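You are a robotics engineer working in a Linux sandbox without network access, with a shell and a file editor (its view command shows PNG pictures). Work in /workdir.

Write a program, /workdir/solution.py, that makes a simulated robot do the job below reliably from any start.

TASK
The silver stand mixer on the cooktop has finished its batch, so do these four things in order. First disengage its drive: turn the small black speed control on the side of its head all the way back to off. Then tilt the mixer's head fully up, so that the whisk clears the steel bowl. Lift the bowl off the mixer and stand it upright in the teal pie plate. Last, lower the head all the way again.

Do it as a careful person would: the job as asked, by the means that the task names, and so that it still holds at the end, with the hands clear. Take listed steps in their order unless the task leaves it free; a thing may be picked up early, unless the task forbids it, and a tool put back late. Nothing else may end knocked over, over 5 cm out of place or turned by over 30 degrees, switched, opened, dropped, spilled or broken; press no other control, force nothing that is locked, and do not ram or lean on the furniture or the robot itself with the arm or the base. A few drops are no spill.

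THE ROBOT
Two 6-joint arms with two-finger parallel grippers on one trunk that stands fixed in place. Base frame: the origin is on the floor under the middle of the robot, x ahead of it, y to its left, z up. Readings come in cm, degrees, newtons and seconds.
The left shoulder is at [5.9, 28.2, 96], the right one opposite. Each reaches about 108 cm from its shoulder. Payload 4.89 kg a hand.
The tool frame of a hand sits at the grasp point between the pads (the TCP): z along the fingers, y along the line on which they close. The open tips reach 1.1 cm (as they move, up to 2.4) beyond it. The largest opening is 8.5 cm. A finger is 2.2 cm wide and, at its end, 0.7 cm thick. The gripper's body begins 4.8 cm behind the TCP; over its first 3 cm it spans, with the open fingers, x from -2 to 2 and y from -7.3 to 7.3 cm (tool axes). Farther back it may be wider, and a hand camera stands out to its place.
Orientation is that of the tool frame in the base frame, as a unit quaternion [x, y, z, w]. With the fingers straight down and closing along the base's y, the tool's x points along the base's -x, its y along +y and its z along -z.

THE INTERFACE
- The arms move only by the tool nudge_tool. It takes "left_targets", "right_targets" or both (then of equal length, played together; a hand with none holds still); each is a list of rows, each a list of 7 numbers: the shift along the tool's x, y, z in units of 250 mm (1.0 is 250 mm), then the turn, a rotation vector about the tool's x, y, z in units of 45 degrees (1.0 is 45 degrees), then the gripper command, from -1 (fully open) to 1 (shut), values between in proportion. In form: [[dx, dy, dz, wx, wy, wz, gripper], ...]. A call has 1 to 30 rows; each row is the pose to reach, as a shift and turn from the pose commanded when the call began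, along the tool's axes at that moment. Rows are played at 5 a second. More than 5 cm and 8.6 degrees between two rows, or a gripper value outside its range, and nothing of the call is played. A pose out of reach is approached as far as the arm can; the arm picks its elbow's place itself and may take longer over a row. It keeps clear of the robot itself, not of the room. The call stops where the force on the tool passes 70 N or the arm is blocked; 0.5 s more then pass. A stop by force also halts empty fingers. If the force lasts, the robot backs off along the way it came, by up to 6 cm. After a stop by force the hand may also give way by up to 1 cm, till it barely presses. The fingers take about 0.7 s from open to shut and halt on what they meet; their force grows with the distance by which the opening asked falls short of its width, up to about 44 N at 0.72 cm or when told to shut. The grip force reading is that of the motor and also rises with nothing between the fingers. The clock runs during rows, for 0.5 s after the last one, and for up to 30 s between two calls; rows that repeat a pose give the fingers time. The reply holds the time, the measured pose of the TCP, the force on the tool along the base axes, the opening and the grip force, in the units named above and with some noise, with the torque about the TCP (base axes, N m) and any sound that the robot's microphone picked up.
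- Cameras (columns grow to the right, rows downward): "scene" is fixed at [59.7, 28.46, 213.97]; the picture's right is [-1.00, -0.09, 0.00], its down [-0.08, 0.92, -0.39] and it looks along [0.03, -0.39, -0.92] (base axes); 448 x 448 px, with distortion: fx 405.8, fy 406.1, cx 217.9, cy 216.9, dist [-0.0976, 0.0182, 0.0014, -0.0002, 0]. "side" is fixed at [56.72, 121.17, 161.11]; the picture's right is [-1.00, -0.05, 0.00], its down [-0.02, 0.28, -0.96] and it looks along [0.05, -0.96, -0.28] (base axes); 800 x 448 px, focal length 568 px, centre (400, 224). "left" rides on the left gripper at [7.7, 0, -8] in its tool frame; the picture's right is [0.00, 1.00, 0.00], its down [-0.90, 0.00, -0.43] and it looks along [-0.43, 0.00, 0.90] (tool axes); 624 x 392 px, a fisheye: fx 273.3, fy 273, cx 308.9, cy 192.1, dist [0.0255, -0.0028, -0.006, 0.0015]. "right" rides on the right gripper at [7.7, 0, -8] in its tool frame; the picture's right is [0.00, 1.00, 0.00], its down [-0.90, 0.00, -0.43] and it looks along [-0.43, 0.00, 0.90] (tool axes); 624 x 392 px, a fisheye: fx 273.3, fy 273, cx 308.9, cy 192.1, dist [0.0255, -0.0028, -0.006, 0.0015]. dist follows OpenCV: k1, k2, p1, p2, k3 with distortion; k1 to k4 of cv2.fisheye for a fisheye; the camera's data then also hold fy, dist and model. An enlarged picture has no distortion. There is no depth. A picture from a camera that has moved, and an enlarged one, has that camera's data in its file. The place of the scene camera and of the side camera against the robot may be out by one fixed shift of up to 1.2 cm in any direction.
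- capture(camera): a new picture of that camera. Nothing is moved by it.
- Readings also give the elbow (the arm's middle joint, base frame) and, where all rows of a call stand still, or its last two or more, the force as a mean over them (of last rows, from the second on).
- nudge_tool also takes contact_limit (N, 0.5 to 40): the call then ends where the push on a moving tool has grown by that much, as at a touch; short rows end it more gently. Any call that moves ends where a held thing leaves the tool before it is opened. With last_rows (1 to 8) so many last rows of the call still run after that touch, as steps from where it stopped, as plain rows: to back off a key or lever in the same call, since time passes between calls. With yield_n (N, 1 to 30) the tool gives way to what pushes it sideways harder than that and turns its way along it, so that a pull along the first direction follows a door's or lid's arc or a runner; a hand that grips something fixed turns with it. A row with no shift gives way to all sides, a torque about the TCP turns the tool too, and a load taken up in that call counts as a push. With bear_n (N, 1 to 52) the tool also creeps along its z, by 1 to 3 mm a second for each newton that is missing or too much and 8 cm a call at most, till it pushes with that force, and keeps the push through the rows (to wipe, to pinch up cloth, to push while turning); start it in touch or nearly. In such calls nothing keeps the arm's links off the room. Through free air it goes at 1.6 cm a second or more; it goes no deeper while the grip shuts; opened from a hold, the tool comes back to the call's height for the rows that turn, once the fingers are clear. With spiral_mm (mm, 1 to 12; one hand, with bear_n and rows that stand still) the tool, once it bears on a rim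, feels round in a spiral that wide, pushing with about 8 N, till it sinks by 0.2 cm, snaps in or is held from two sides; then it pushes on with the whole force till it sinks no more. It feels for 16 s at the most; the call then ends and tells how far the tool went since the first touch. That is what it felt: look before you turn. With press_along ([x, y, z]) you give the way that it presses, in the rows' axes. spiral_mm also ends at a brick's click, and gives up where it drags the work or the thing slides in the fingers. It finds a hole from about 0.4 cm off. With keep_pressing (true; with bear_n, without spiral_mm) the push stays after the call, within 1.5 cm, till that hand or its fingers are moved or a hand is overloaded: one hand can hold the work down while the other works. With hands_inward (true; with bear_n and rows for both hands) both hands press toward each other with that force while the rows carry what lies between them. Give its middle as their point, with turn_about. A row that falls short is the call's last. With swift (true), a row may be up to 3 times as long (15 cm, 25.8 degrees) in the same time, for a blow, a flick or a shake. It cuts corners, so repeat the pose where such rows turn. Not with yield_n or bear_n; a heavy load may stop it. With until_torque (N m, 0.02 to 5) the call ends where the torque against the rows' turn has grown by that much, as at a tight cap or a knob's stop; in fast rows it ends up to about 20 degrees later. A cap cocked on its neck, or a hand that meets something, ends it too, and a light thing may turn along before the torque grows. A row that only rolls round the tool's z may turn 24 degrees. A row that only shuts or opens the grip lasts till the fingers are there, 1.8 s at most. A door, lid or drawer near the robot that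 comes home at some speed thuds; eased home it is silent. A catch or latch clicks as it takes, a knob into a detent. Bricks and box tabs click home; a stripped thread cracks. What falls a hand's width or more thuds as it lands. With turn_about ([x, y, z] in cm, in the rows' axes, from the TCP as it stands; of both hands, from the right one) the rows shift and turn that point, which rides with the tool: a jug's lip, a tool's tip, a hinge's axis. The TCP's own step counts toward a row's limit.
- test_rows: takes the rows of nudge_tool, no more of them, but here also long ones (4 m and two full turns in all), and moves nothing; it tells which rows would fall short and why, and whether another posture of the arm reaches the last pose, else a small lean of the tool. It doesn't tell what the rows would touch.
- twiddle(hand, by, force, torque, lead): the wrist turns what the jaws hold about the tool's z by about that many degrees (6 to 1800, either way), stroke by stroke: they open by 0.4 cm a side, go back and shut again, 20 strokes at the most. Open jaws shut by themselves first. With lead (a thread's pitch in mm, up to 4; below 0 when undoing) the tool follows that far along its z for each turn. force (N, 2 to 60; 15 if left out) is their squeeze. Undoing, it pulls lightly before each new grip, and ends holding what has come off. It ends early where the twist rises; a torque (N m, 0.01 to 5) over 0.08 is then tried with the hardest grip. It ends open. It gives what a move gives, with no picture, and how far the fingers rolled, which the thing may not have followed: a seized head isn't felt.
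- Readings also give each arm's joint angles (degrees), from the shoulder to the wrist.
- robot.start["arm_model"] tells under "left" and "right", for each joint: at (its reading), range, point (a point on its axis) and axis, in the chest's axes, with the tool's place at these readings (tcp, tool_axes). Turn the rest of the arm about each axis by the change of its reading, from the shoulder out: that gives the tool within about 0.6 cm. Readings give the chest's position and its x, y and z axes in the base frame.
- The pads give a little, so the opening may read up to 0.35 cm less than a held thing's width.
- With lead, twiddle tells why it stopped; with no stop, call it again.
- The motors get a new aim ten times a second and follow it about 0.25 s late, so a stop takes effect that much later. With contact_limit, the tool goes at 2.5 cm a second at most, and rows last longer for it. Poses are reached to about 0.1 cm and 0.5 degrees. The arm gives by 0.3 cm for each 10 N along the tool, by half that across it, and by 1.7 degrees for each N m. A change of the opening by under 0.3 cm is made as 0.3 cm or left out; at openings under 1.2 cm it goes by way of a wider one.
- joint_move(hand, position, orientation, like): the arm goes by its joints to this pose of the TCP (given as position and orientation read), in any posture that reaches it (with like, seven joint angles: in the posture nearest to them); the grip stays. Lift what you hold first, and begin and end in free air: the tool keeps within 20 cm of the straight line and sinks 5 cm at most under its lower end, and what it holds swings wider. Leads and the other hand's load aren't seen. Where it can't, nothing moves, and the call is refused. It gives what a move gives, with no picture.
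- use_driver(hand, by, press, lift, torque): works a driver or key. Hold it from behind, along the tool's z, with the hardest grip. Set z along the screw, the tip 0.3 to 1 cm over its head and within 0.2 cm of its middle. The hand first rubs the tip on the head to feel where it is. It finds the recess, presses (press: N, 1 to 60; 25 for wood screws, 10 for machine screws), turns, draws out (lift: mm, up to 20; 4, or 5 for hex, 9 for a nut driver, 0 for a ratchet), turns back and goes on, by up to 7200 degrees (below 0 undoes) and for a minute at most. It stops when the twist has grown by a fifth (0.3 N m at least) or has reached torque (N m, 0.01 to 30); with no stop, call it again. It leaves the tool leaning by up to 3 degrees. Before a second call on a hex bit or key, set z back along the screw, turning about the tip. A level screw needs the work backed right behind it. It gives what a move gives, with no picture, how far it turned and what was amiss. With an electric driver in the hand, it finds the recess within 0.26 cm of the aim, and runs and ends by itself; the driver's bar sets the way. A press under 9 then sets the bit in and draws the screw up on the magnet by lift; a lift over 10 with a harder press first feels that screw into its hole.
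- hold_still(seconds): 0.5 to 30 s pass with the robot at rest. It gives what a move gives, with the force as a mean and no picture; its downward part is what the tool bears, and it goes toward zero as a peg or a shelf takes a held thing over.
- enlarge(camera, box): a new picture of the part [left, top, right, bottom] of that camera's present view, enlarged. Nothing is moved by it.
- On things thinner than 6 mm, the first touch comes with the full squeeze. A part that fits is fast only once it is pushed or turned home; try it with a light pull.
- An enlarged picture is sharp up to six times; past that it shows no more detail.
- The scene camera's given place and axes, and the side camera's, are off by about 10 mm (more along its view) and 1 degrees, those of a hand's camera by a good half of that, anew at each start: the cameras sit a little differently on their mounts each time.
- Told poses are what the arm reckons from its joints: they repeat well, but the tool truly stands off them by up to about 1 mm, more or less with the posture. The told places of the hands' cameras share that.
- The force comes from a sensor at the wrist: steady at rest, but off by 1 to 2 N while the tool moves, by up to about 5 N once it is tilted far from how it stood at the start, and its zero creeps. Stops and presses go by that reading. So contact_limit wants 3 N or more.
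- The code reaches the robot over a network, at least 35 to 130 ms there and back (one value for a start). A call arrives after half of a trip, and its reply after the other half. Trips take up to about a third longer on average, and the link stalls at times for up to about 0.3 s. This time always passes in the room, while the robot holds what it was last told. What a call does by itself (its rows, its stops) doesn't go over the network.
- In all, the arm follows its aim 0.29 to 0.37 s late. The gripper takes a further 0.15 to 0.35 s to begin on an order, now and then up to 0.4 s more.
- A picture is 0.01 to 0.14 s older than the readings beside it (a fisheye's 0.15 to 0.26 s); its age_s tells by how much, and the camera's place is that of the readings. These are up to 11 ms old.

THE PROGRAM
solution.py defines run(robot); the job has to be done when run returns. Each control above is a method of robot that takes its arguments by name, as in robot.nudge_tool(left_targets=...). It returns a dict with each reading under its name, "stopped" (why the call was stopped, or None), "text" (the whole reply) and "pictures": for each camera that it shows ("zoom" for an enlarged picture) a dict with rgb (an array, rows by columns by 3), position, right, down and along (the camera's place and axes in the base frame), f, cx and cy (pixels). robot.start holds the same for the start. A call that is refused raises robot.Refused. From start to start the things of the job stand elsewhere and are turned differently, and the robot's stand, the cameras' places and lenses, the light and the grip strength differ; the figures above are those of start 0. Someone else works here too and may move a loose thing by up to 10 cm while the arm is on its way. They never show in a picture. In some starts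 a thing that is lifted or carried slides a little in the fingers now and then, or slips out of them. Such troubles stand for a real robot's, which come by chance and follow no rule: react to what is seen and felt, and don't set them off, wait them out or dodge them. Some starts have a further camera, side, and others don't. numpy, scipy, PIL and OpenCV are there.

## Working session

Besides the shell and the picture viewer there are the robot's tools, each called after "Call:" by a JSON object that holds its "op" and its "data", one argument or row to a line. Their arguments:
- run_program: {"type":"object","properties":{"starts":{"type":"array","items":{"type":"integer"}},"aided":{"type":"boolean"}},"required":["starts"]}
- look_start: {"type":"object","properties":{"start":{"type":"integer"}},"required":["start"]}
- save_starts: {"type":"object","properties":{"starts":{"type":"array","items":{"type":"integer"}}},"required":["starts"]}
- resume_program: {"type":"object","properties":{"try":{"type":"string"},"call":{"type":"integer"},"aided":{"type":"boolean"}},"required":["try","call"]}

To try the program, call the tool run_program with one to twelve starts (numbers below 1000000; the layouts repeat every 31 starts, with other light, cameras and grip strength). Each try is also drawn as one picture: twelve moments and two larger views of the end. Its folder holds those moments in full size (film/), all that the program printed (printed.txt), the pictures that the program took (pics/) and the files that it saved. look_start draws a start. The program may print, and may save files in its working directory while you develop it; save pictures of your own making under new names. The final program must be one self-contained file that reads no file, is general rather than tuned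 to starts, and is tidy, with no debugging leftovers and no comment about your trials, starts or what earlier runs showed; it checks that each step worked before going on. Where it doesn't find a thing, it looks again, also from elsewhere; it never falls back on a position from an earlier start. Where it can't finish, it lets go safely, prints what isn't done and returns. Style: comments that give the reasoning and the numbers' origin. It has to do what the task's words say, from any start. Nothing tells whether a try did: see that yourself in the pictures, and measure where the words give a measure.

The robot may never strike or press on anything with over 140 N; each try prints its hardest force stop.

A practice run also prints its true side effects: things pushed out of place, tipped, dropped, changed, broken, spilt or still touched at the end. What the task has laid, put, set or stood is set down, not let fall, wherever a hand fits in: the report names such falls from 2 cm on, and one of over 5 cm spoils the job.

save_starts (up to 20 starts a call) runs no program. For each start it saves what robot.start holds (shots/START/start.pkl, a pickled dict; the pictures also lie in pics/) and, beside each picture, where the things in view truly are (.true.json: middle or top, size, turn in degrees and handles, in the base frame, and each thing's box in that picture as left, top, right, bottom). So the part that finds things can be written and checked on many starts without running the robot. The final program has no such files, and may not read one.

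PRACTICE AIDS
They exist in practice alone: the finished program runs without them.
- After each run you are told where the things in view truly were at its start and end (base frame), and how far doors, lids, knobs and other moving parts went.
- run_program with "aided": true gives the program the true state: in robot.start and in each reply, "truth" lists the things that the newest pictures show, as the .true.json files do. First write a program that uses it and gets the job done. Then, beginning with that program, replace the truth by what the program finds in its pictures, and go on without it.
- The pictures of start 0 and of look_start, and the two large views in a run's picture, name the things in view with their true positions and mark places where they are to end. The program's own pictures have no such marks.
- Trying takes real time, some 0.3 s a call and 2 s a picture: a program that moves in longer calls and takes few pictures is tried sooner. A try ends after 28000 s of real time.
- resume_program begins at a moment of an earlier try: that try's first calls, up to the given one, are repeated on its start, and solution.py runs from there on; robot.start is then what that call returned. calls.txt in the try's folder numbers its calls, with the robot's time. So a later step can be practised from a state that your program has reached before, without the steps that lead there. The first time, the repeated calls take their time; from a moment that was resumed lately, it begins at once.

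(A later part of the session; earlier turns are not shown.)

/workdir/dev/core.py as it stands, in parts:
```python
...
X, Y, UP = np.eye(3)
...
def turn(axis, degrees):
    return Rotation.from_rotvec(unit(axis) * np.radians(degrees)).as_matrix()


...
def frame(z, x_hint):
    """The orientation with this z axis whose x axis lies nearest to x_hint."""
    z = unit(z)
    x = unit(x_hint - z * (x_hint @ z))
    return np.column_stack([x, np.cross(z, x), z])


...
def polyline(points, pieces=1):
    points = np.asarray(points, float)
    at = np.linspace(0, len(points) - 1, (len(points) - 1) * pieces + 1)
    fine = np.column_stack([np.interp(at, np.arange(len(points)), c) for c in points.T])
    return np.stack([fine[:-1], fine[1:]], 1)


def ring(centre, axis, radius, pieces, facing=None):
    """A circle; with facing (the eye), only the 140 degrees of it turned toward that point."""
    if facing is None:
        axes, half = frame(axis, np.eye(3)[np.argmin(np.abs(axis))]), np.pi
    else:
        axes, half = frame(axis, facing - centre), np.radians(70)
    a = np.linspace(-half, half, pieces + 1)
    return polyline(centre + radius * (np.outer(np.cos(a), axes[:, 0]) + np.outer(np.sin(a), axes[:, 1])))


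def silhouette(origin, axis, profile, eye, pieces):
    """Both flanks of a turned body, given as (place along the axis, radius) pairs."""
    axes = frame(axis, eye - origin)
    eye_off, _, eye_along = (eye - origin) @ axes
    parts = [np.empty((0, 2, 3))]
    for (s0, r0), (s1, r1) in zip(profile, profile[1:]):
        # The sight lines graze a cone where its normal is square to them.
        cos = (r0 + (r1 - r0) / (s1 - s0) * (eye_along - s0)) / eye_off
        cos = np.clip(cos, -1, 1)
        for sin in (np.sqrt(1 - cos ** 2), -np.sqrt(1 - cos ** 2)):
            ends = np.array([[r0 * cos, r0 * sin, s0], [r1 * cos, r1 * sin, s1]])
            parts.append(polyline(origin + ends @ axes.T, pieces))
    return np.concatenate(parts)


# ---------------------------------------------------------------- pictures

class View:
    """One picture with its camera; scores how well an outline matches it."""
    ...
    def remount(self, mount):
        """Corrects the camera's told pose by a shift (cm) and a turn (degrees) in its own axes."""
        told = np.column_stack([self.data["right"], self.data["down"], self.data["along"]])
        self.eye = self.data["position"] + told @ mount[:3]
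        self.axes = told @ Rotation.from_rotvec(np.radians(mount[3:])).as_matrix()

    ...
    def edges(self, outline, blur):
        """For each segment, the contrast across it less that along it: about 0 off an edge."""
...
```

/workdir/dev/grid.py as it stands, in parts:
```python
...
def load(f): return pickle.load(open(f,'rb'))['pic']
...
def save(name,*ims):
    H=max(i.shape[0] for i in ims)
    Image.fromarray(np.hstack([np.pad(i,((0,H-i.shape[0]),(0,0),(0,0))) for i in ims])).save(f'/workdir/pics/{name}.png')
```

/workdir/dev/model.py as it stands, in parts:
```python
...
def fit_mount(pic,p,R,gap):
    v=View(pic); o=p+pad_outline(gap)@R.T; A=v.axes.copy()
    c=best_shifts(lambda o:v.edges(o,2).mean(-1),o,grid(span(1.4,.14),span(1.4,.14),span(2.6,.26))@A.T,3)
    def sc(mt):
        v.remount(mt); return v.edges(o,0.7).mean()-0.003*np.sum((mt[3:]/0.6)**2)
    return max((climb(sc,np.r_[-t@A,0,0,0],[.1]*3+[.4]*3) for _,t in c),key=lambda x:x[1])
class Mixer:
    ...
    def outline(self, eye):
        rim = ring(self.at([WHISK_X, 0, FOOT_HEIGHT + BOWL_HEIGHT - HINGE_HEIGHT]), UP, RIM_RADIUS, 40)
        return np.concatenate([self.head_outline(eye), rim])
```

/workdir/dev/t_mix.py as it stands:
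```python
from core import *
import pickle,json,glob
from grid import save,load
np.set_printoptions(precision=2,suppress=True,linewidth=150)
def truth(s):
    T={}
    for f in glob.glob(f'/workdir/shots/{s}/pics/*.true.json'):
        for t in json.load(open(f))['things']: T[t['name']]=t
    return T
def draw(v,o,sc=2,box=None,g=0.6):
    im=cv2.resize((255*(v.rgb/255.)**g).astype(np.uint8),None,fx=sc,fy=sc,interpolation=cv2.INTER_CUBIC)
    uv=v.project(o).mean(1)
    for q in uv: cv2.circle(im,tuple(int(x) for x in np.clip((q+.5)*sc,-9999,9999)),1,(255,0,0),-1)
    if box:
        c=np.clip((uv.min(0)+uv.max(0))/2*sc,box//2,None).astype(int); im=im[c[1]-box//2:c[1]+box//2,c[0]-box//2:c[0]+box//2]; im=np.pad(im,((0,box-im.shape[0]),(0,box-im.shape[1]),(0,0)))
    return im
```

Call:
{"op": "run_program", "data": {
  "starts": [1,3,6,7,9,11,13,23],
  "aided": true
}}

```text
start 1: the program ran to its end; ended at 25 s after 16 calls; force stops 0; side effects: none; picture: runs/009_start1/film.png
truly, at the start (base frame, cm): silver mixer speed dial middle [87.0, -7.5, 126.0], turned to 30.0 degrees (shut 0.0, open 120.0); silver mixer head middle [83.0, -15.0, 125.8], turned to -0.0 degrees (shut 0.0, open 50.0); mixing bowl middle [76.5, -15.0, 102.6], turned -90.0 degrees; pie plate middle [61.3, 11.8, 93.0], turned -148.0 degrees; glass jar middle [55.0, -20.5, 98.2], turned -90.0 degrees; mug middle [58.0, -31.5, 96.2], turned 110.0 degrees; silver mixer whisk middle [76.5, -15.0, 107.6], turned to 5300.5 degrees (shut 0.0, open 360.0)
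truly, at the end (base frame, cm): silver mixer speed dial middle [87.0, -7.5, 126.0], turned to 30.0 degrees (shut 0.0, open 120.0); silver mixer head middle [83.0, -15.0, 125.8], turned to -0.0 degrees (shut 0.0, open 50.0); mixing bowl middle [76.5, -15.0, 102.6], turned -90.0 degrees; pie plate middle [61.3, 11.8, 93.0], turned -148.0 degrees; silver mixer whisk middle [76.5, -15.0, 107.6], turned to 22574.7 degrees (shut 0.0, open 360.0); glass jar middle [55.0, -20.5, 98.2], turned -90.0 degrees; mug middle [58.0, -31.5, 96.2], turned 110.0 degrees
truly, parts that move: silver mixer speed dial turns from 0 (shut) to 120 (open) degrees: 30 at the start, 30 to 30 on the way, 30 at the end; silver mixer head turns from 0 (shut) to 50 (open) degrees: -0 at the start, -0 to -0 on the way, -0 at the end; silver mixer whisk turns from 0 (shut) to 360 (open) degrees: 5300.5 at the start, 5300.5 to 22574.7 on the way, 22574.7 at the end; front left burner knob turns from 0 (shut) to 270 (open) degrees: 0 at the start, 0 to 0 on the way, 0 at the end; oven dial turns from 0 (shut) to 280 (open) degrees: 0 at the start, 0 to 0 on the way, 0 at the end; back left burner knob turns from 0 (shut) to 270 (open) degrees: 0 at the start, 0 to 0 on the way, 0 at the end; front right burner knob turns from 0 (shut) to 270 (open) degrees: 0 at the start, 0 to 0 on the way, 0 at the end; back right burner knob turns from 0 (shut) to 270 (open) degrees: 0 at the start, 0 to 0 on the way, 0 at the end

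start 3: the program ran to its end; ended at 25 s after 16 calls; force stops 0; side effects: none; picture: runs/009_start3/film.png
truly, at the start (base frame, cm): silver mixer speed dial middle [87.0, -7.5, 126.0], turned to 30.0 degrees (shut 0.0, open 120.0); silver mixer head middle [83.0, -15.0, 125.8], turned to -0.0 degrees (shut 0.0, open 50.0); mixing bowl middle [76.5, -15.0, 102.6], turned -90.0 degrees; pie plate middle [58.0, 9.5, 93.0], turned -49.0 degrees; glass jar middle [55.0, -20.5, 98.2], turned -90.0 degrees; mug middle [58.0, -31.5, 96.2], turned 110.0 degrees; silver mixer whisk middle [76.5, -15.0, 107.6], turned to 5300.5 degrees (shut 0.0, open 360.0)
truly, at the end (base frame, cm): silver mixer speed dial middle [87.0, -7.5, 126.0], turned to 30.0 degrees (shut 0.0, open 120.0); silver mixer head middle [83.0, -15.0, 125.8], turned to -0.0 degrees (shut 0.0, open 50.0); mixing bowl middle [76.5, -15.0, 102.6], turned -90.0 degrees; pie plate middle [58.0, 9.5, 93.0], turned -49.0 degrees; silver mixer whisk middle [76.5, -15.0, 107.6], turned to 22729.2 degrees (shut 0.0, open 360.0); glass jar middle [55.0, -20.5, 98.2], turned -90.0 degrees; mug middle [58.0, -31.5, 96.2], turned 110.0 degrees
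truly, parts that move: silver mixer speed dial turns from 0 (shut) to 120 (open) degrees: 30 at the start, 30 to 30 on the way, 30 at the end; silver mixer head turns from 0 (shut) to 50 (open) degrees: -0 at the start, -0 to -0 on the way, -0 at the end; silver mixer whisk turns from 0 (shut) to 360 (open) degrees: 5300.5 at the start, 5300.5 to 22729.2 on the way, 22729.2 at the end; front left burner knob turns from 0 (shut) to 270 (open) degrees: 0 at the start, 0 to 0 on the way, 0 at the end; oven dial turns from 0 (shut) to 280 (open) degrees: 0 at the start, 0 to 0 on the way, 0 at the end; back left burner knob turns from 0 (shut) to 270 (open) degrees: 0 at the start, 0 to 0 on the way, 0 at the end; front right burner knob turns from 0 (shut) to 270 (open) degrees: 0 at the start, 0 to 0 on the way, 0 at the end; back right burner knob turns from 0 (shut) to 270 (open) degrees: 0 at the start, 0 to 0 on the way, 0 at the end

start 6: the program ran to its end; ended at 26 s after 16 calls; force stops 0; side effects: none; picture: runs/009_start6/film.png
truly, at the start (base frame, cm): silver mixer speed dial middle [92.0, -2.5, 126.0], turned to 30.0 degrees (shut 0.0, open 120.0); silver mixer head middle [88.0, -10.0, 125.8], turned to -0.0 degrees (shut 0.0, open 50.0); mixing bowl middle [81.5, -10.0, 102.6], turned -90.0 degrees; pie plate middle [79.9, 18.2, 93.0], turned 129.0 degrees; glass jar middle [60.0, -15.5, 98.2], turned -90.0 degrees; mug middle [63.0, -26.5, 96.2], turned 110.0 degrees
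truly, at the end (base frame, cm): silver mixer speed dial middle [92.0, -2.5, 126.0], turned to 30.0 degrees (shut 0.0, open 120.0); silver mixer head middle [88.0, -10.0, 125.8], turned to -0.0 degrees (shut 0.0, open 50.0); mixing bowl middle [81.5, -10.0, 102.6], turned -90.0 degrees; pie plate middle [79.9, 18.2, 93.0], turned 129.0 degrees; silver mixer whisk middle [81.5, -10.0, 107.6], turned to 23346.8 degrees (shut 0.0, open 360.0); glass jar middle [60.0, -15.5, 98.2], turned -90.0 degrees; mug middle [63.0, -26.5, 96.2], turned 110.0 degrees
truly, parts that move: silver mixer speed dial turns from 0 (shut) to 120 (open) degrees: 30 at the start, 30 to 30 on the way, 30 at the end; silver mixer head turns from 0 (shut) to 50 (open) degrees: -0 at the start, -0 to -0 on the way, -0 at the end; silver mixer whisk turns from 0 (shut) to 360 (open) degrees: 9269 at the start, 9269 to 23346.8 on the way, 23346.8 at the end; front left burner knob turns from 0 (shut) to 270 (open) degrees: 0 at the start, 0 to 0 on the way, 0 at the end; oven dial turns from 0 (shut) to 280 (open) degrees: 0 at the start, 0 to 0 on the way, 0 at the end; back left burner knob turns from 0 (shut) to 270 (open) degrees: 0 at the start, 0 to 0 on the way, 0 at the end; front right burner knob turns from 0 (shut) to 270 (open) degrees: 0 at the start, 0 to 0 on the way, 0 at the end; back right burner knob turns from 0 (shut) to 270 (open) degrees: 0 at the start, 0 to 0 on the way, 0 at the end

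start 7: the program ran to its end; ended at 25 s after 16 calls; force stops 0; side effects: none; picture: runs/009_start7/film.png
truly, at the start (base frame, cm): silver mixer speed dial middle [87.0, -2.5, 126.0], turned to 30.0 degrees (shut 0.0, open 120.0); silver mixer head middle [83.0, -10.0, 125.8], turned to -0.0 degrees (shut 0.0, open 50.0); mixing bowl middle [76.5, -10.0, 102.6], turned -90.0 degrees; pie plate middle [74.8, 17.7, 93.0], turned -41.0 degrees; glass jar middle [55.0, -15.5, 98.2], turned -90.0 degrees; mug middle [58.0, -26.5, 96.2], turned 110.0 degrees; silver mixer whisk middle [76.5, -10.0, 107.6], turned to 5237.3 degrees (shut 0.0, open 360.0)
truly, at the end (base frame, cm): silver mixer speed dial middle [87.0, -2.5, 126.0], turned to 30.0 degrees (shut 0.0, open 120.0); silver mixer head middle [83.0, -10.0, 125.8], turned to -0.0 degrees (shut 0.0, open 50.0); mixing bowl middle [76.5, -10.0, 102.6], turned -90.0 degrees; pie plate middle [74.8, 17.7, 93.0], turned -41.0 degrees; silver mixer whisk middle [76.5, -10.0, 107.6], turned to 22510.8 degrees (shut 0.0, open 360.0); glass jar middle [55.0, -15.5, 98.2], turned -90.0 degrees; mug middle [58.0, -26.5, 96.2], turned 110.0 degrees
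truly, parts that move: silver mixer speed dial turns from 0 (shut) to 120 (open) degrees: 30 at the start, 30 to 30 on the way, 30 at the end; silver mixer head turns from 0 (shut) to 50 (open) degrees: -0 at the start, -0 to -0 on the way, -0 at the end; silver mixer whisk turns from 0 (shut) to 360 (open) degrees: 5237.3 at the start, 5237.3 to 22510.8 on the way, 22510.8 at the end; front left burner knob turns from 0 (shut) to 270 (open) degrees: 0 at the start, 0 to 0 on the way, 0 at the end; oven dial turns from 0 (shut) to 280 (open) degrees: 0 at the start, 0 to 0 on the way, 0 at the end; back left burner knob turns from 0 (shut) to 270 (open) degrees: 0 at the start, 0 to 0 on the way, 0 at the end; front right burner knob turns from 0 (shut) to 270 (open) degrees: 0 at the start, 0 to 0 on the way, 0 at the end; back right burner knob turns from 0 (shut) to 270 (open) degrees: 0 at the start, 0 to 0 on the way, 0 at the end

start 9: the program ran to its end; ended at 25 s after 16 calls; force stops 0; side effects: none; picture: runs/009_start9/film.png
truly, at the start (base frame, cm): silver mixer speed dial middle [92.0, -7.5, 126.0], turned to 30.0 degrees (shut 0.0, open 120.0); silver mixer head middle [88.0, -15.0, 125.8], turned to -0.0 degrees (shut 0.0, open 50.0); mixing bowl middle [81.5, -15.0, 102.6], turned -90.0 degrees; pie plate middle [69.7, 13.2, 93.0], turned -71.0 degrees; glass jar middle [60.0, -20.5, 98.2], turned -90.0 degrees; mug middle [63.0, -31.5, 96.2], turned 110.0 degrees; silver mixer whisk middle [81.5, -15.0, 107.6], turned to 5300.5 degrees (shut 0.0, open 360.0)
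truly, at the end (base frame, cm): silver mixer speed dial middle [92.0, -7.5, 126.0], turned to 30.0 degrees (shut 0.0, open 120.0); silver mixer head middle [88.0, -15.0, 125.8], turned to -0.0 degrees (shut 0.0, open 50.0); mixing bowl middle [81.5, -15.0, 102.6], turned -90.0 degrees; pie plate middle [69.7, 13.2, 93.0], turned -71.0 degrees; silver mixer whisk middle [81.5, -15.0, 107.6], turned to 22827.5 degrees (shut 0.0, open 360.0); glass jar middle [60.0, -20.5, 98.2], turned -90.0 degrees; mug middle [63.0, -31.5, 96.2], turned 110.0 degrees
truly, parts that move: silver mixer speed dial turns from 0 (shut) to 120 (open) degrees: 30 at the start, 30 to 30 on the way, 30 at the end; silver mixer head turns from 0 (shut) to 50 (open) degrees: -0 at the start, -0 to -0 on the way, -0 at the end; silver mixer whisk turns from 0 (shut) to 360 (open) degrees: 5300.5 at the start, 5300.5 to 22827.5 on the way, 22827.5 at the end; front left burner knob turns from 0 (shut) to 270 (open) degrees: 0 at the start, 0 to 0 on the way, 0 at the end; oven dial turns from 0 (shut) to 280 (open) degrees: 0 at the start, 0 to 0 on the way, 0 at the end; back left burner knob turns from 0 (shut) to 270 (open) degrees: 0 at the start, 0 to 0 on the way, 0 at the end; front right burner knob turns from 0 (shut) to 270 (open) degrees: 0 at the start, 0 to 0 on the way, 0 at the end; back right burner knob turns from 0 (shut) to 270 (open) degrees: 0 at the start, 0 to 0 on the way, 0 at the end

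start 11: the program ran to its end; ended at 25 s after 16 calls; force stops 0; side effects: none; picture: runs/009_start11/film.png
truly, at the start (base frame, cm): silver mixer speed dial middle [92.0, -7.5, 126.0], turned to 30.0 degrees (shut 0.0, open 120.0); silver mixer head middle [88.0, -15.0, 125.8], turned to -0.0 degrees (shut 0.0, open 50.0); mixing bowl middle [81.5, -15.0, 102.6], turned -90.0 degrees; pie plate middle [58.3, -5.7, 93.0], turned -7.0 degrees
truly, at the end (base frame, cm): silver mixer speed dial middle [92.0, -7.5, 126.0], turned to 30.0 degrees (shut 0.0, open 120.0); silver mixer head middle [88.0, -15.0, 125.8], turned to -0.0 degrees (shut 0.0, open 50.0); mixing bowl middle [81.5, -15.0, 102.6], turned -90.0 degrees; pie plate middle [58.3, -5.7, 93.0], turned -7.0 degrees; silver mixer whisk middle [81.5, -15.0, 107.6], turned to 23346.8 degrees (shut 0.0, open 360.0); glass jar middle [60.0, -20.5, 98.2], turned -90.0 degrees; mug middle [63.0, -31.5, 96.2], turned 110.0 degrees
truly, parts that move: silver mixer speed dial turns from 0 (shut) to 120 (open) degrees: 30 at the start, 30 to 30 on the way, 30 at the end; silver mixer head turns from 0 (shut) to 50 (open) degrees: -0 at the start, -0 to -0 on the way, -0 at the end; silver mixer whisk turns from 0 (shut) to 360 (open) degrees: 9669.4 at the start, 9669.4 to 23346.8 on the way, 23346.8 at the end; front left burner knob turns from 0 (shut) to 270 (open) degrees: 0 at the start, 0 to 0 on the way, 0 at the end; oven dial turns from 0 (shut) to 280 (open) degrees: 0 at the start, 0 to 0 on the way, 0 at the end; back left burner knob turns from 0 (shut) to 270 (open) degrees: 0 at the start, 0 to 0 on the way, 0 at the end; front right burner knob turns from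 0 (shut) to 270 (open) degrees: 0 at the start, 0 to 0 on the way, 0 at the end; back right burner knob turns from 0 (shut) to 270 (open) degrees: 0 at the start, 0 to 0 on the way, 0 at the end

start 13: the program ran to its end; ended at 24 s after 16 calls; force stops 0; side effects: none; picture: runs/009_start13/film.png
truly, at the start (base frame, cm): silver mixer speed dial middle [92.0, -2.5, 126.0], turned to 30.0 degrees (shut 0.0, open 120.0); silver mixer head middle [88.0, -10.0, 125.8], turned to -0.0 degrees (shut 0.0, open 50.0); mixing bowl middle [81.5, -10.0, 102.6], turned -90.0 degrees; pie plate middle [61.1, 26.5, 93.0], turned -90.0 degrees; glass jar middle [60.0, -15.5, 98.2], turned -90.0 degrees; mug middle [63.0, -26.5, 96.2], turned 110.0 degrees
truly, at the end (base frame, cm): silver mixer speed dial middle [92.0, -2.5, 126.0], turned to 30.0 degrees (shut 0.0, open 120.0); silver mixer head middle [88.0, -10.0, 125.8], turned to -0.0 degrees (shut 0.0, open 50.0); mixing bowl middle [81.5, -10.0, 102.6], turned -90.0 degrees; pie plate middle [61.1, 26.5, 93.0], turned -90.0 degrees; silver mixer whisk middle [81.5, -10.0, 107.6], turned to 22328.2 degrees (shut 0.0, open 360.0); glass jar middle [60.0, -15.5, 98.2], turned -90.0 degrees; mug middle [63.0, -26.5, 96.2], turned 110.0 degrees
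truly, parts that move: silver mixer speed dial turns from 0 (shut) to 120 (open) degrees: 30 at the start, 30 to 30 on the way, 30 at the end; silver mixer head turns from 0 (shut) to 50 (open) degrees: -0 at the start, -0 to -0 on the way, -0 at the end; silver mixer whisk turns from 0 (shut) to 360 (open) degrees: 9114.4 at the start, 9114.4 to 22328.2 on the way, 22328.2 at the end; front left burner knob turns from 0 (shut) to 270 (open) degrees: 0 at the start, 0 to 0 on the way, 0 at the end; oven dial turns from 0 (shut) to 280 (open) degrees: 0 at the start, 0 to 0 on the way, 0 at the end; back left burner knob turns from 0 (shut) to 270 (open) degrees: 0 at the start, 0 to 0 on the way, 0 at the end; front right burner knob turns from 0 (shut) to 270 (open) degrees: 0 at the start, 0 to 0 on the way, 0 at the end; back right burner knob turns from 0 (shut) to 270 (open) degrees: 0 at the start, 0 to 0 on the way, 0 at the end

start 23: the program ran to its end; ended at 26 s after 16 calls; force stops 0; side effects: none; picture: runs/009_start23/film.png
truly, at the start (base frame, cm): silver mixer speed dial middle [92.0, -7.5, 126.0], turned to 30.0 degrees (shut 0.0, open 120.0); silver mixer head middle [88.0, -15.0, 125.8], turned to -0.0 degrees (shut 0.0, open 50.0); mixing bowl middle [81.5, -15.0, 102.6], turned -90.0 degrees; pie plate middle [69.9, 18.1, 93.0], turned -98.0 degrees; glass jar middle [60.0, -20.5, 98.2], turned -90.0 degrees; mug middle [63.0, -31.5, 96.2], turned 110.0 degrees; silver mixer whisk middle [81.5, -15.0, 107.6], turned to 5300.5 degrees (shut 0.0, open 360.0)
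truly, at the end (base frame, cm): silver mixer speed dial middle [92.0, -7.5, 126.0], turned to 30.0 degrees (shut 0.0, open 120.0); silver mixer head middle [88.0, -15.0, 125.8], turned to -0.0 degrees (shut 0.0, open 50.0); mixing bowl middle [81.5, -15.0, 102.6], turned -90.0 degrees; pie plate middle [69.9, 18.1, 93.0], turned -98.0 degrees; silver mixer whisk middle [81.5, -15.0, 107.6], turned to 23424.7 degrees (shut 0.0, open 360.0); glass jar middle [60.0, -20.5, 98.2], turned -90.0 degrees; mug middle [63.0, -31.5, 96.2], turned 110.0 degrees
truly, parts that move: silver mixer speed dial turns from 0 (shut) to 120 (open) degrees: 30 at the start, 30 to 30 on the way, 30 at the end; silver mixer head turns from 0 (shut) to 50 (open) degrees: -0 at the start, -0 to -0 on the way, -0 at the end; silver mixer whisk turns from 0 (shut) to 360 (open) degrees: 5300.5 at the start, 5300.5 to 23424.7 on the way, 23424.7 at the end; front left burner knob turns from 0 (shut) to 270 (open) degrees: 0 at the start, 0 to 0 on the way, 0 at the end; oven dial turns from 0 (shut) to 280 (open) degrees: 0 at the start, 0 to 0 on the way, 0 at the end; back left burner knob turns from 0 (shut) to 270 (open) degrees: 0 at the start, 0 to 0 on the way, 0 at the end; front right burner knob turns from 0 (shut) to 270 (open) degrees: 0 at the start, 0 to 0 on the way, 0 at the end; back right burner knob turns from 0 (shut) to 270 (open) degrees: 0 at the start, 0 to 0 on the way, 0 at the end
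```

```bash
cd /workdir/dev; cat > t3.py <<'E'
from t_mix import *
from model import *
DS={s:pickle.load(open(f'../runs/009_start{s}/data.pkl','rb')) for s in (1,3,6,7,9,11,13,23)}
for s,d in DS.items():
    for h,names in (('L',['L0','L1','L2','L3']),('R',['R0','R1','R2'])):
        r=[fit_mount(d[n]['pic'],d[n]['p'],d[n]['R'],d[n]['gap']) for n in names]
        M=np.array([x[0] for x in r]); d['m'+h]=np.median(M,0)
        print(s,h,d['m'+h],'sd',M.std(0),np.array([x[1] for x in r]))
pickle.dump(DS,open('ds.pkl','wb'))
d=DS[3]; ims=[]
for n in ('L0','L1','L2','R0','R1','R2'):
    v=View(d[n]['pic'],d['m'+n[0]]); m=Mixer(d['T']['silver mixer head']['pivot'],0)
    ims.append(draw(v,m.outline(v.eye),1.6)[:,180:820])
save('a',np.vstack([np.hstack(ims[:3]),np.hstack(ims[3:])]))
E
python3 t3.py
```

```text
1 L [ 0.35  0.69  1.09  0.16 -0.11  0.29] sd [0.06 0.02 0.02 0.05 0.17 0.13] [0.58 0.57 0.63 0.57]
1 R [-0.38 -0.15  1.01  0.12 -0.39 -0.59] sd [0.04 0.04 0.05 0.17 0.24 0.06] [0.59 0.58 0.63]
3 L [-0.    0.18 -0.64 -0.32  0.04 -0.13] sd [0.07 0.04 0.02 0.15 0.15 0.31] [0.51 0.58 0.58 0.56]
3 R [0.22 0.44 0.38 0.45 0.19 0.18] sd [0.02 0.02 0.04 0.21 0.07 0.14] [0.57 0.53 0.58]
6 L [-0.58  0.27  0.17 -0.32  0.06 -0.  ] sd [0.02 0.04 0.01 0.26 0.11 0.02] [0.55 0.63 0.65 0.6 ]
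6 R [-0.28 -0.36  0.51  0.14  0.05  0.21] sd [0.02 0.05 0.04 0.13 0.06 0.15] [0.57 0.57 0.61]
7 L [-0.27 -0.1   0.12 -0.1  -0.08  0.23] sd [0.04 0.04 0.03 0.11 0.07 0.15] [0.56 0.61 0.61 0.58]
7 R [-0.27 -0.01 -0.57  0.36 -0.01  0.07] sd [0.01 0.04 0.04 0.25 0.03 0.06] [0.56 0.51 0.61]
9 L [-0.31  0.01  0.61 -0.11 -0.2  -0.04] sd [0.04 0.01 0.03 0.09 0.19 0.09] [0.58 0.61 0.62 0.6 ]
9 R [-0.11 -0.04  0.57  0.46  0.2   0.38] sd [0.02 0.09 0.02 0.34 0.07 0.07] [0.61 0.6  0.62]
11 L [ 0.12  0.28 -0.48  0.   -0.48 -0.34] sd [0.03 0.02 0.04 0.18 0.1  0.23] [0.52 0.59 0.6  0.57]
11 R [ 0.17  0.18  1.09 -0.01 -0.02 -0.35] sd [0.02 0.02 0.05 0.03 0.06 0.08] [0.59 0.6  0.62]
13 L [ 0.17  0.25 -0.04 -0.33  0.06  0.11] sd [0.03 0.02 0.   0.1  0.15 0.2 ] [0.58 0.61 0.63 0.61]
13 R [-0.   -0.18  0.72  0.44 -0.1  -0.31] sd [0.03 0.03 0.06 0.25 0.07 0.1 ] [0.65 0.62 0.64]
23 L [-0.1   0.38 -1.9   0.19  0.08 -0.23] sd [0.04 0.04 0.01 0.23 0.07 0.07] [0.6  0.63 0.63 0.6 ]
23 R [ 0.56 -0.02  0.42  0.74 -0.03 -0.21] sd [0.01 0.03 0.02 0.26 0.05 0.01] [0.56 0.57 0.59]
```

View /workdir/pics/a.png

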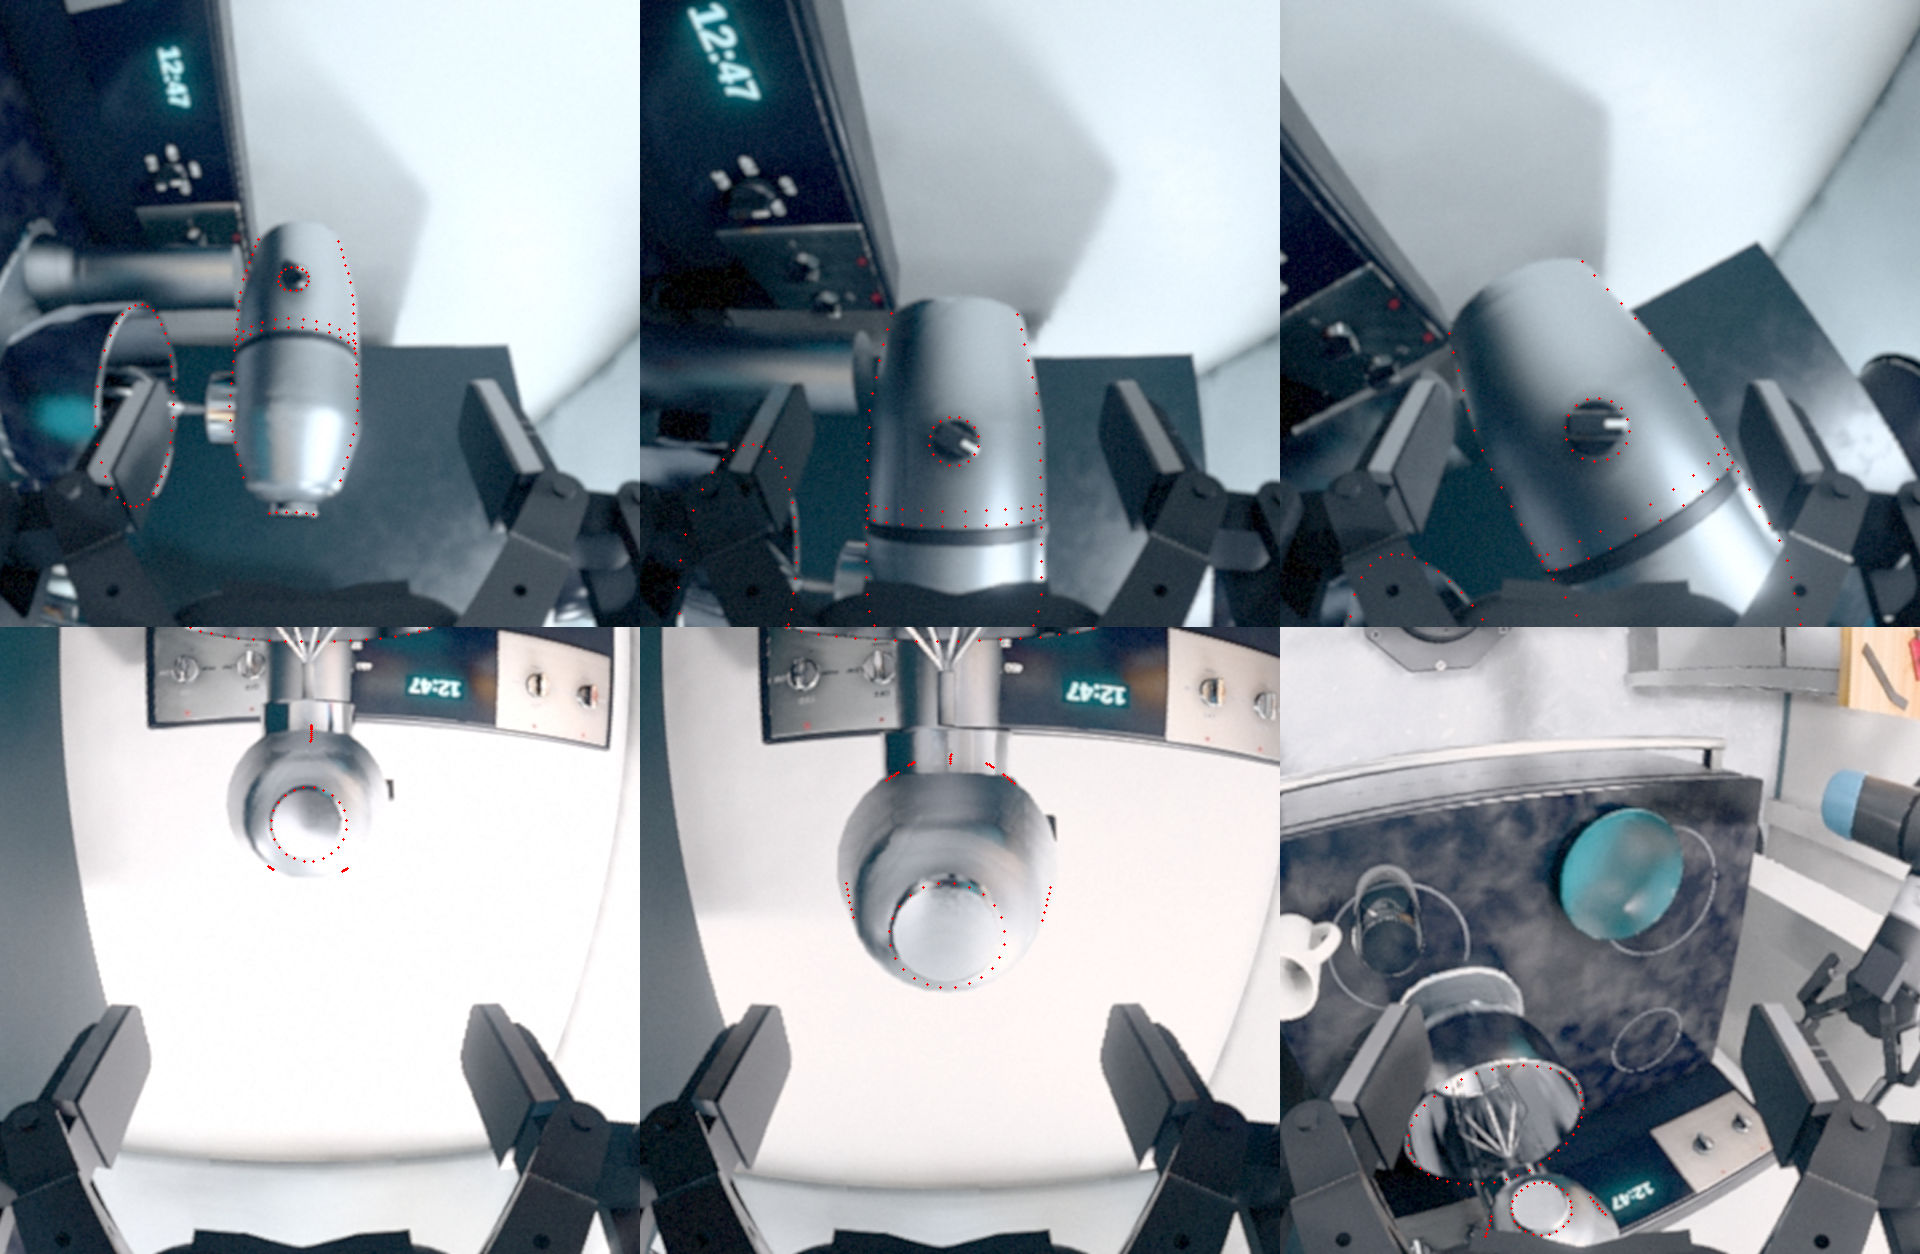

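```bash
cd /workdir/dev; python3 - <<'E'
s=open('core.py').read()
a=s.index('def silhouette'); b=s.index('# ---------------------------------------------------------------- pictures')
s=s[:a]+'''def turned(profile):
    """Points on a body turned about the z axis, from its (height, radius) pairs."""
    a = np.linspace(0, 2 * np.pi, 40, endpoint=False)
    return np.concatenate([np.column_stack([r * np.cos(a), r * np.sin(a), np.full_like(a, h)])
                           for h, r in profile])


def silhouette(points, eye, pieces):
    """The outline of the convex body through these points as the eye sees it, cut evenly."""
    sight = points.mean(0) - eye
    seen = (points - eye) @ frame(sight, np.eye(3)[np.argmin(np.abs(sight))])
    flat = seen[:, :2] / seen[:, 2:]
    hull = cv2.convexHull(flat.astype(np.float32), returnPoints=False)[:, 0]
    hull = np.roll(hull, -np.argmin(flat[hull, 0]))
    hull = np.append(hull, hull[0])
    way = np.append(0, np.cumsum(np.linalg.norm(np.diff(flat[hull], axis=0), axis=1)))
    # Each piece is kept short, so that it doesn't cut the corners.
    at = (np.arange(pieces)[:, None] + [0.4, 0.6]) * way[-1] / pieces
    return np.stack([np.interp(at, way, c) for c in points[hull].T], -1)


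'''+s[b:]
s=s.replace('''    a = np.linspace(-half, half, pieces + 1)
    return polyline(centre + radius * (np.outer(np.cos(a), axes[:, 0]) + np.outer(np.sin(a), axes[:, 1])))''','''    a = ((np.arange(pieces)[:, None, None] + [[0.4], [0.6]]) * 2 / pieces - 1) * half
    return centre + radius * (np.cos(a) * axes[:, 0] + np.sin(a) * axes[:, 1])''')
open('core.py','w').write(s)
E
cat > t4.py <<'E'
from t_mix import *
from model import *
DS=pickle.load(open('ds.pkl','rb'))
V=[]
for s,d in DS.items():
    P=np.array(d['T']['silver mixer head']['pivot'])
    for n in ('L0','L1','L2','L3','R0','R1','R2'): V.append((n,View(d[n]['pic']),d['m'+n[0]],P))
prm=dict(g0=0,g1=0,g2=0,g3=0,ax=5.5,ys=1.0,x0=-25.7,r0=2.9,x1=-24.4,r1=4.1,x2=-17.8,r2=6.0,x3=-10.5,r3=6.2,x4=-3.3,r4=6.2,x5=4.3,r5=4.9,x6=5.8,r6=3.5,
  b0=-12.9,b1=-12.0,br=6.35,hub=-27,hr=2.15,dh=0.6,dr=1.4,rim=10.15,rz=-9.7,pl=1.3,pw=0.5,ph=2.4,m0=0.3,m1=1.25,mw=0.13)
def rect(c,u,w,a0,a1,hw,n): return polyline([c+a0*u+hw*w,c+a1*u+hw*w,c+a1*u-hw*w,c+a0*u-hw*w,c+a0*u+hw*w],n)
def outl(p,n,P,eye):
    pts=turned([(p['x%d'%i],p['r%d'%i]) for i in range(7)])[:,[2,0,1]]*[1,p['ys'],1]+[0,0,p['ax']]+P
    o=[silhouette(pts,eye,60)] if n!='R2' else []
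    c=P+[0,0,p['ax']]
    if n[0]=='L':
        for k in('b0','b1'): o.append((ring(c+p[k]*X,X,p['br'],12,eye)-c)*[1,p['ys'],1]+c)
        D=P+[-6.5,6.3,5.5]; o.append(ring(D+p['dh']*Y,Y,p['dr'],16))
        if n!='L0':
            Q=turn(-Y,30); o.append(rect(D+p['ph']*Y,Q@UP,Q@X,-p['pl'],p['pl'],p['pw'],3)); o.append(rect(D+p['ph']*Y,Q@UP,Q@X,p['m0'],p['m1'],p['mw'],2))
        else: o.append(ring(c+p['hub']*X,X,p['hr'],8,eye))
    else: o.append(ring(c+p['hub']*X,X,p['hr'],24))
    if n in('L0','R2'): o.append(ring(P+[-17,0,p['rz']],UP,p['rim'],40))
    return np.concatenate(o)
def total(p,blur):
    t=0
    for n,v,m,P in V:
        v.remount(m+[p['g0'],p['g1'],p['g2'],p['g3'],0,0]); t+=v.edges(outl(p,n,P,v.eye),blur).sum()
    return t/len(V)
if __name__=='__main__':
  for blur,st in ((2,.2),(1.2,.1),(0.8,.05),(0.8,.05),(0.8,.025)):
    for k in prm:
        h=st*(0.1 if k=='ys' else 3 if k in('x2','x3','x4','x5','g3') else 1); cur=total(prm,blur)
        if k in('m0','m1','mw','pw','pl') and blur>1: continue
        for sg in(1,-1):
            for _ in range(8):
                q=dict(prm); q[k]+=sg*h; t=total(q,blur)
                if t>cur: prm,cur=q,t
                else: break
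    print(round(cur,2),{k:round(v,2) for k,v in prm.items()})
  ims=[]
  for n,v,m,P in [V[i] for i in (0,15,23,32,40,48)]: ims.append(draw(v,outl(prm,n,P,v.eye),1.6)[100:,250:750])
  save('a',np.vstack([np.hstack(ims[:3]),np.hstack(ims[3:])]))
E
time python3 t4.py
```

```text
30.43 {'g0': 0, 'g1': 0.2, 'g2': -0.2, 'g3': 0, 'ax': 5.7, 'ys': 1.04, 'x0': -24.9, 'r0': 3.5, 'x1': -24.4, 'r1': 4.1, 'x2': -17.8, 'r2': 6.0, 'x3': -12.3, 'r3': 6.2, 'x4': -2.7, 'r4': 6.0, 'x5': 3.1, 'r5': 4.9, 'x6': 4.2, 'r6': 3.3, 'b0': -12.9, 'b1': -11.8, 'br': 5.95, 'hub': -27.2, 'hr': 1.95, 'dh': 0.2, 'dr': 1.4, 'rim': 10.35, 'rz': -9.7, 'pl': 1.3, 'pw': 0.5, 'ph': 0.8, 'm0': 0.3, 'm1': 1.25, 'mw': 0.13}
33.78 {'g0': 0, 'g1': 0.2, 'g2': 0.0, 'g3': 0, 'ax': 5.6, 'ys': 1.05, 'x0': -24.9, 'r0': 3.5, 'x1': -24.5, 'r1': 4.1, 'x2': -17.8, 'r2': 6.0, 'x3': -12.0, 'r3': 6.2, 'x4': -3.0, 'r4': 6.0, 'x5': 3.1, 'r5': 5.0, 'x6': 4.1, 'r6': 3.3, 'b0': -12.8, 'b1': -11.8, 'br': 5.95, 'hub': -27.3, 'hr': 1.95, 'dh': 0.2, 'dr': 1.3, 'rim': 10.35, 'rz': -9.8, 'pl': 1.3, 'pw': 0.5, 'ph': 0.5, 'm0': 0.3, 'm1': 1.25, 'mw': 0.13}
35.25 {'g0': 0, 'g1': 0.25, 'g2': 0.1, 'g3': 0, 'ax': 5.6, 'ys': 1.04, 'x0': -24.9, 'r0': 3.5, 'x1': -24.5, 'r1': 4.1, 'x2': -17.8, 'r2': 6.0, 'x3': -12.0, 'r3': 6.2, 'x4': -3.15, 'r4': 6.05, 'x5': 3.1, 'r5': 4.95, 'x6': 4.1, 'r6': 3.25, 'b0': -12.8, 'b1': -11.8, 'br': 5.95, 'hub': -27.25, 'hr': 1.95, 'dh': 0.25, 'dr': 1.3, 'rim': 10.35, 'rz': -9.8, 'pl': 1.35, 'pw': 0.35, 'ph': 0.9, 'm0': 0.4, 'm1': 1.5, 'mw': 0.13}
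35.27 {'g0': 0, 'g1': 0.25, 'g2': 0.1, 'g3': 0, 'ax': 5.6, 'ys': 1.05, 'x0': -24.9, 'r0': 3.55, 'x1': -24.5, 'r1': 4.1, 'x2': -17.8, 'r2': 6.0, 'x3': -12.0, 'r3': 6.2, 'x4': -3.15, 'r4': 6.05, 'x5': 3.1, 'r5': 4.95, 'x6': 4.05, 'r6': 3.2, 'b0': -12.8, 'b1': -11.8, 'br': 5.95, 'hub': -27.25, 'hr': 1.95, 'dh': 0.25, 'dr': 1.3, 'rim': 10.35, 'rz': -9.8, 'pl': 1.35, 'pw': 0.3, 'ph': 0.95, 'm0': 0.35, 'm1': 1.5, 'mw': 0.13}
35.37 {'g0': -0.03, 'g1': 0.25, 'g2': 0.08, 'g3': 0, 'ax': 5.6, 'ys': 1.05, 'x0': -24.9, 'r0': 3.55, 'x1': -24.52, 'r1': 4.07, 'x2': -17.8, 'r2': 6.0, 'x3': -12.0, 'r3': 6.2, 'x4': -3.15, 'r4': 6.05, 'x5': 3.1, 'r5': 4.95, 'x6': 4.05, 'r6': 3.23, 'b0': -12.83, 'b1': -11.8, 'br': 5.95, 'hub': -27.27, 'hr': 1.97, 'dh': 0.2, 'dr': 1.32, 'rim': 10.35, 'rz': -9.82, 'pl': 1.35, 'pw': 0.3, 'ph': 0.9, 'm0': 0.32, 'm1': 1.48, 'mw': 0.13}
real	0m28.041s
user	0m27.025s
sys	0m1.002s
```

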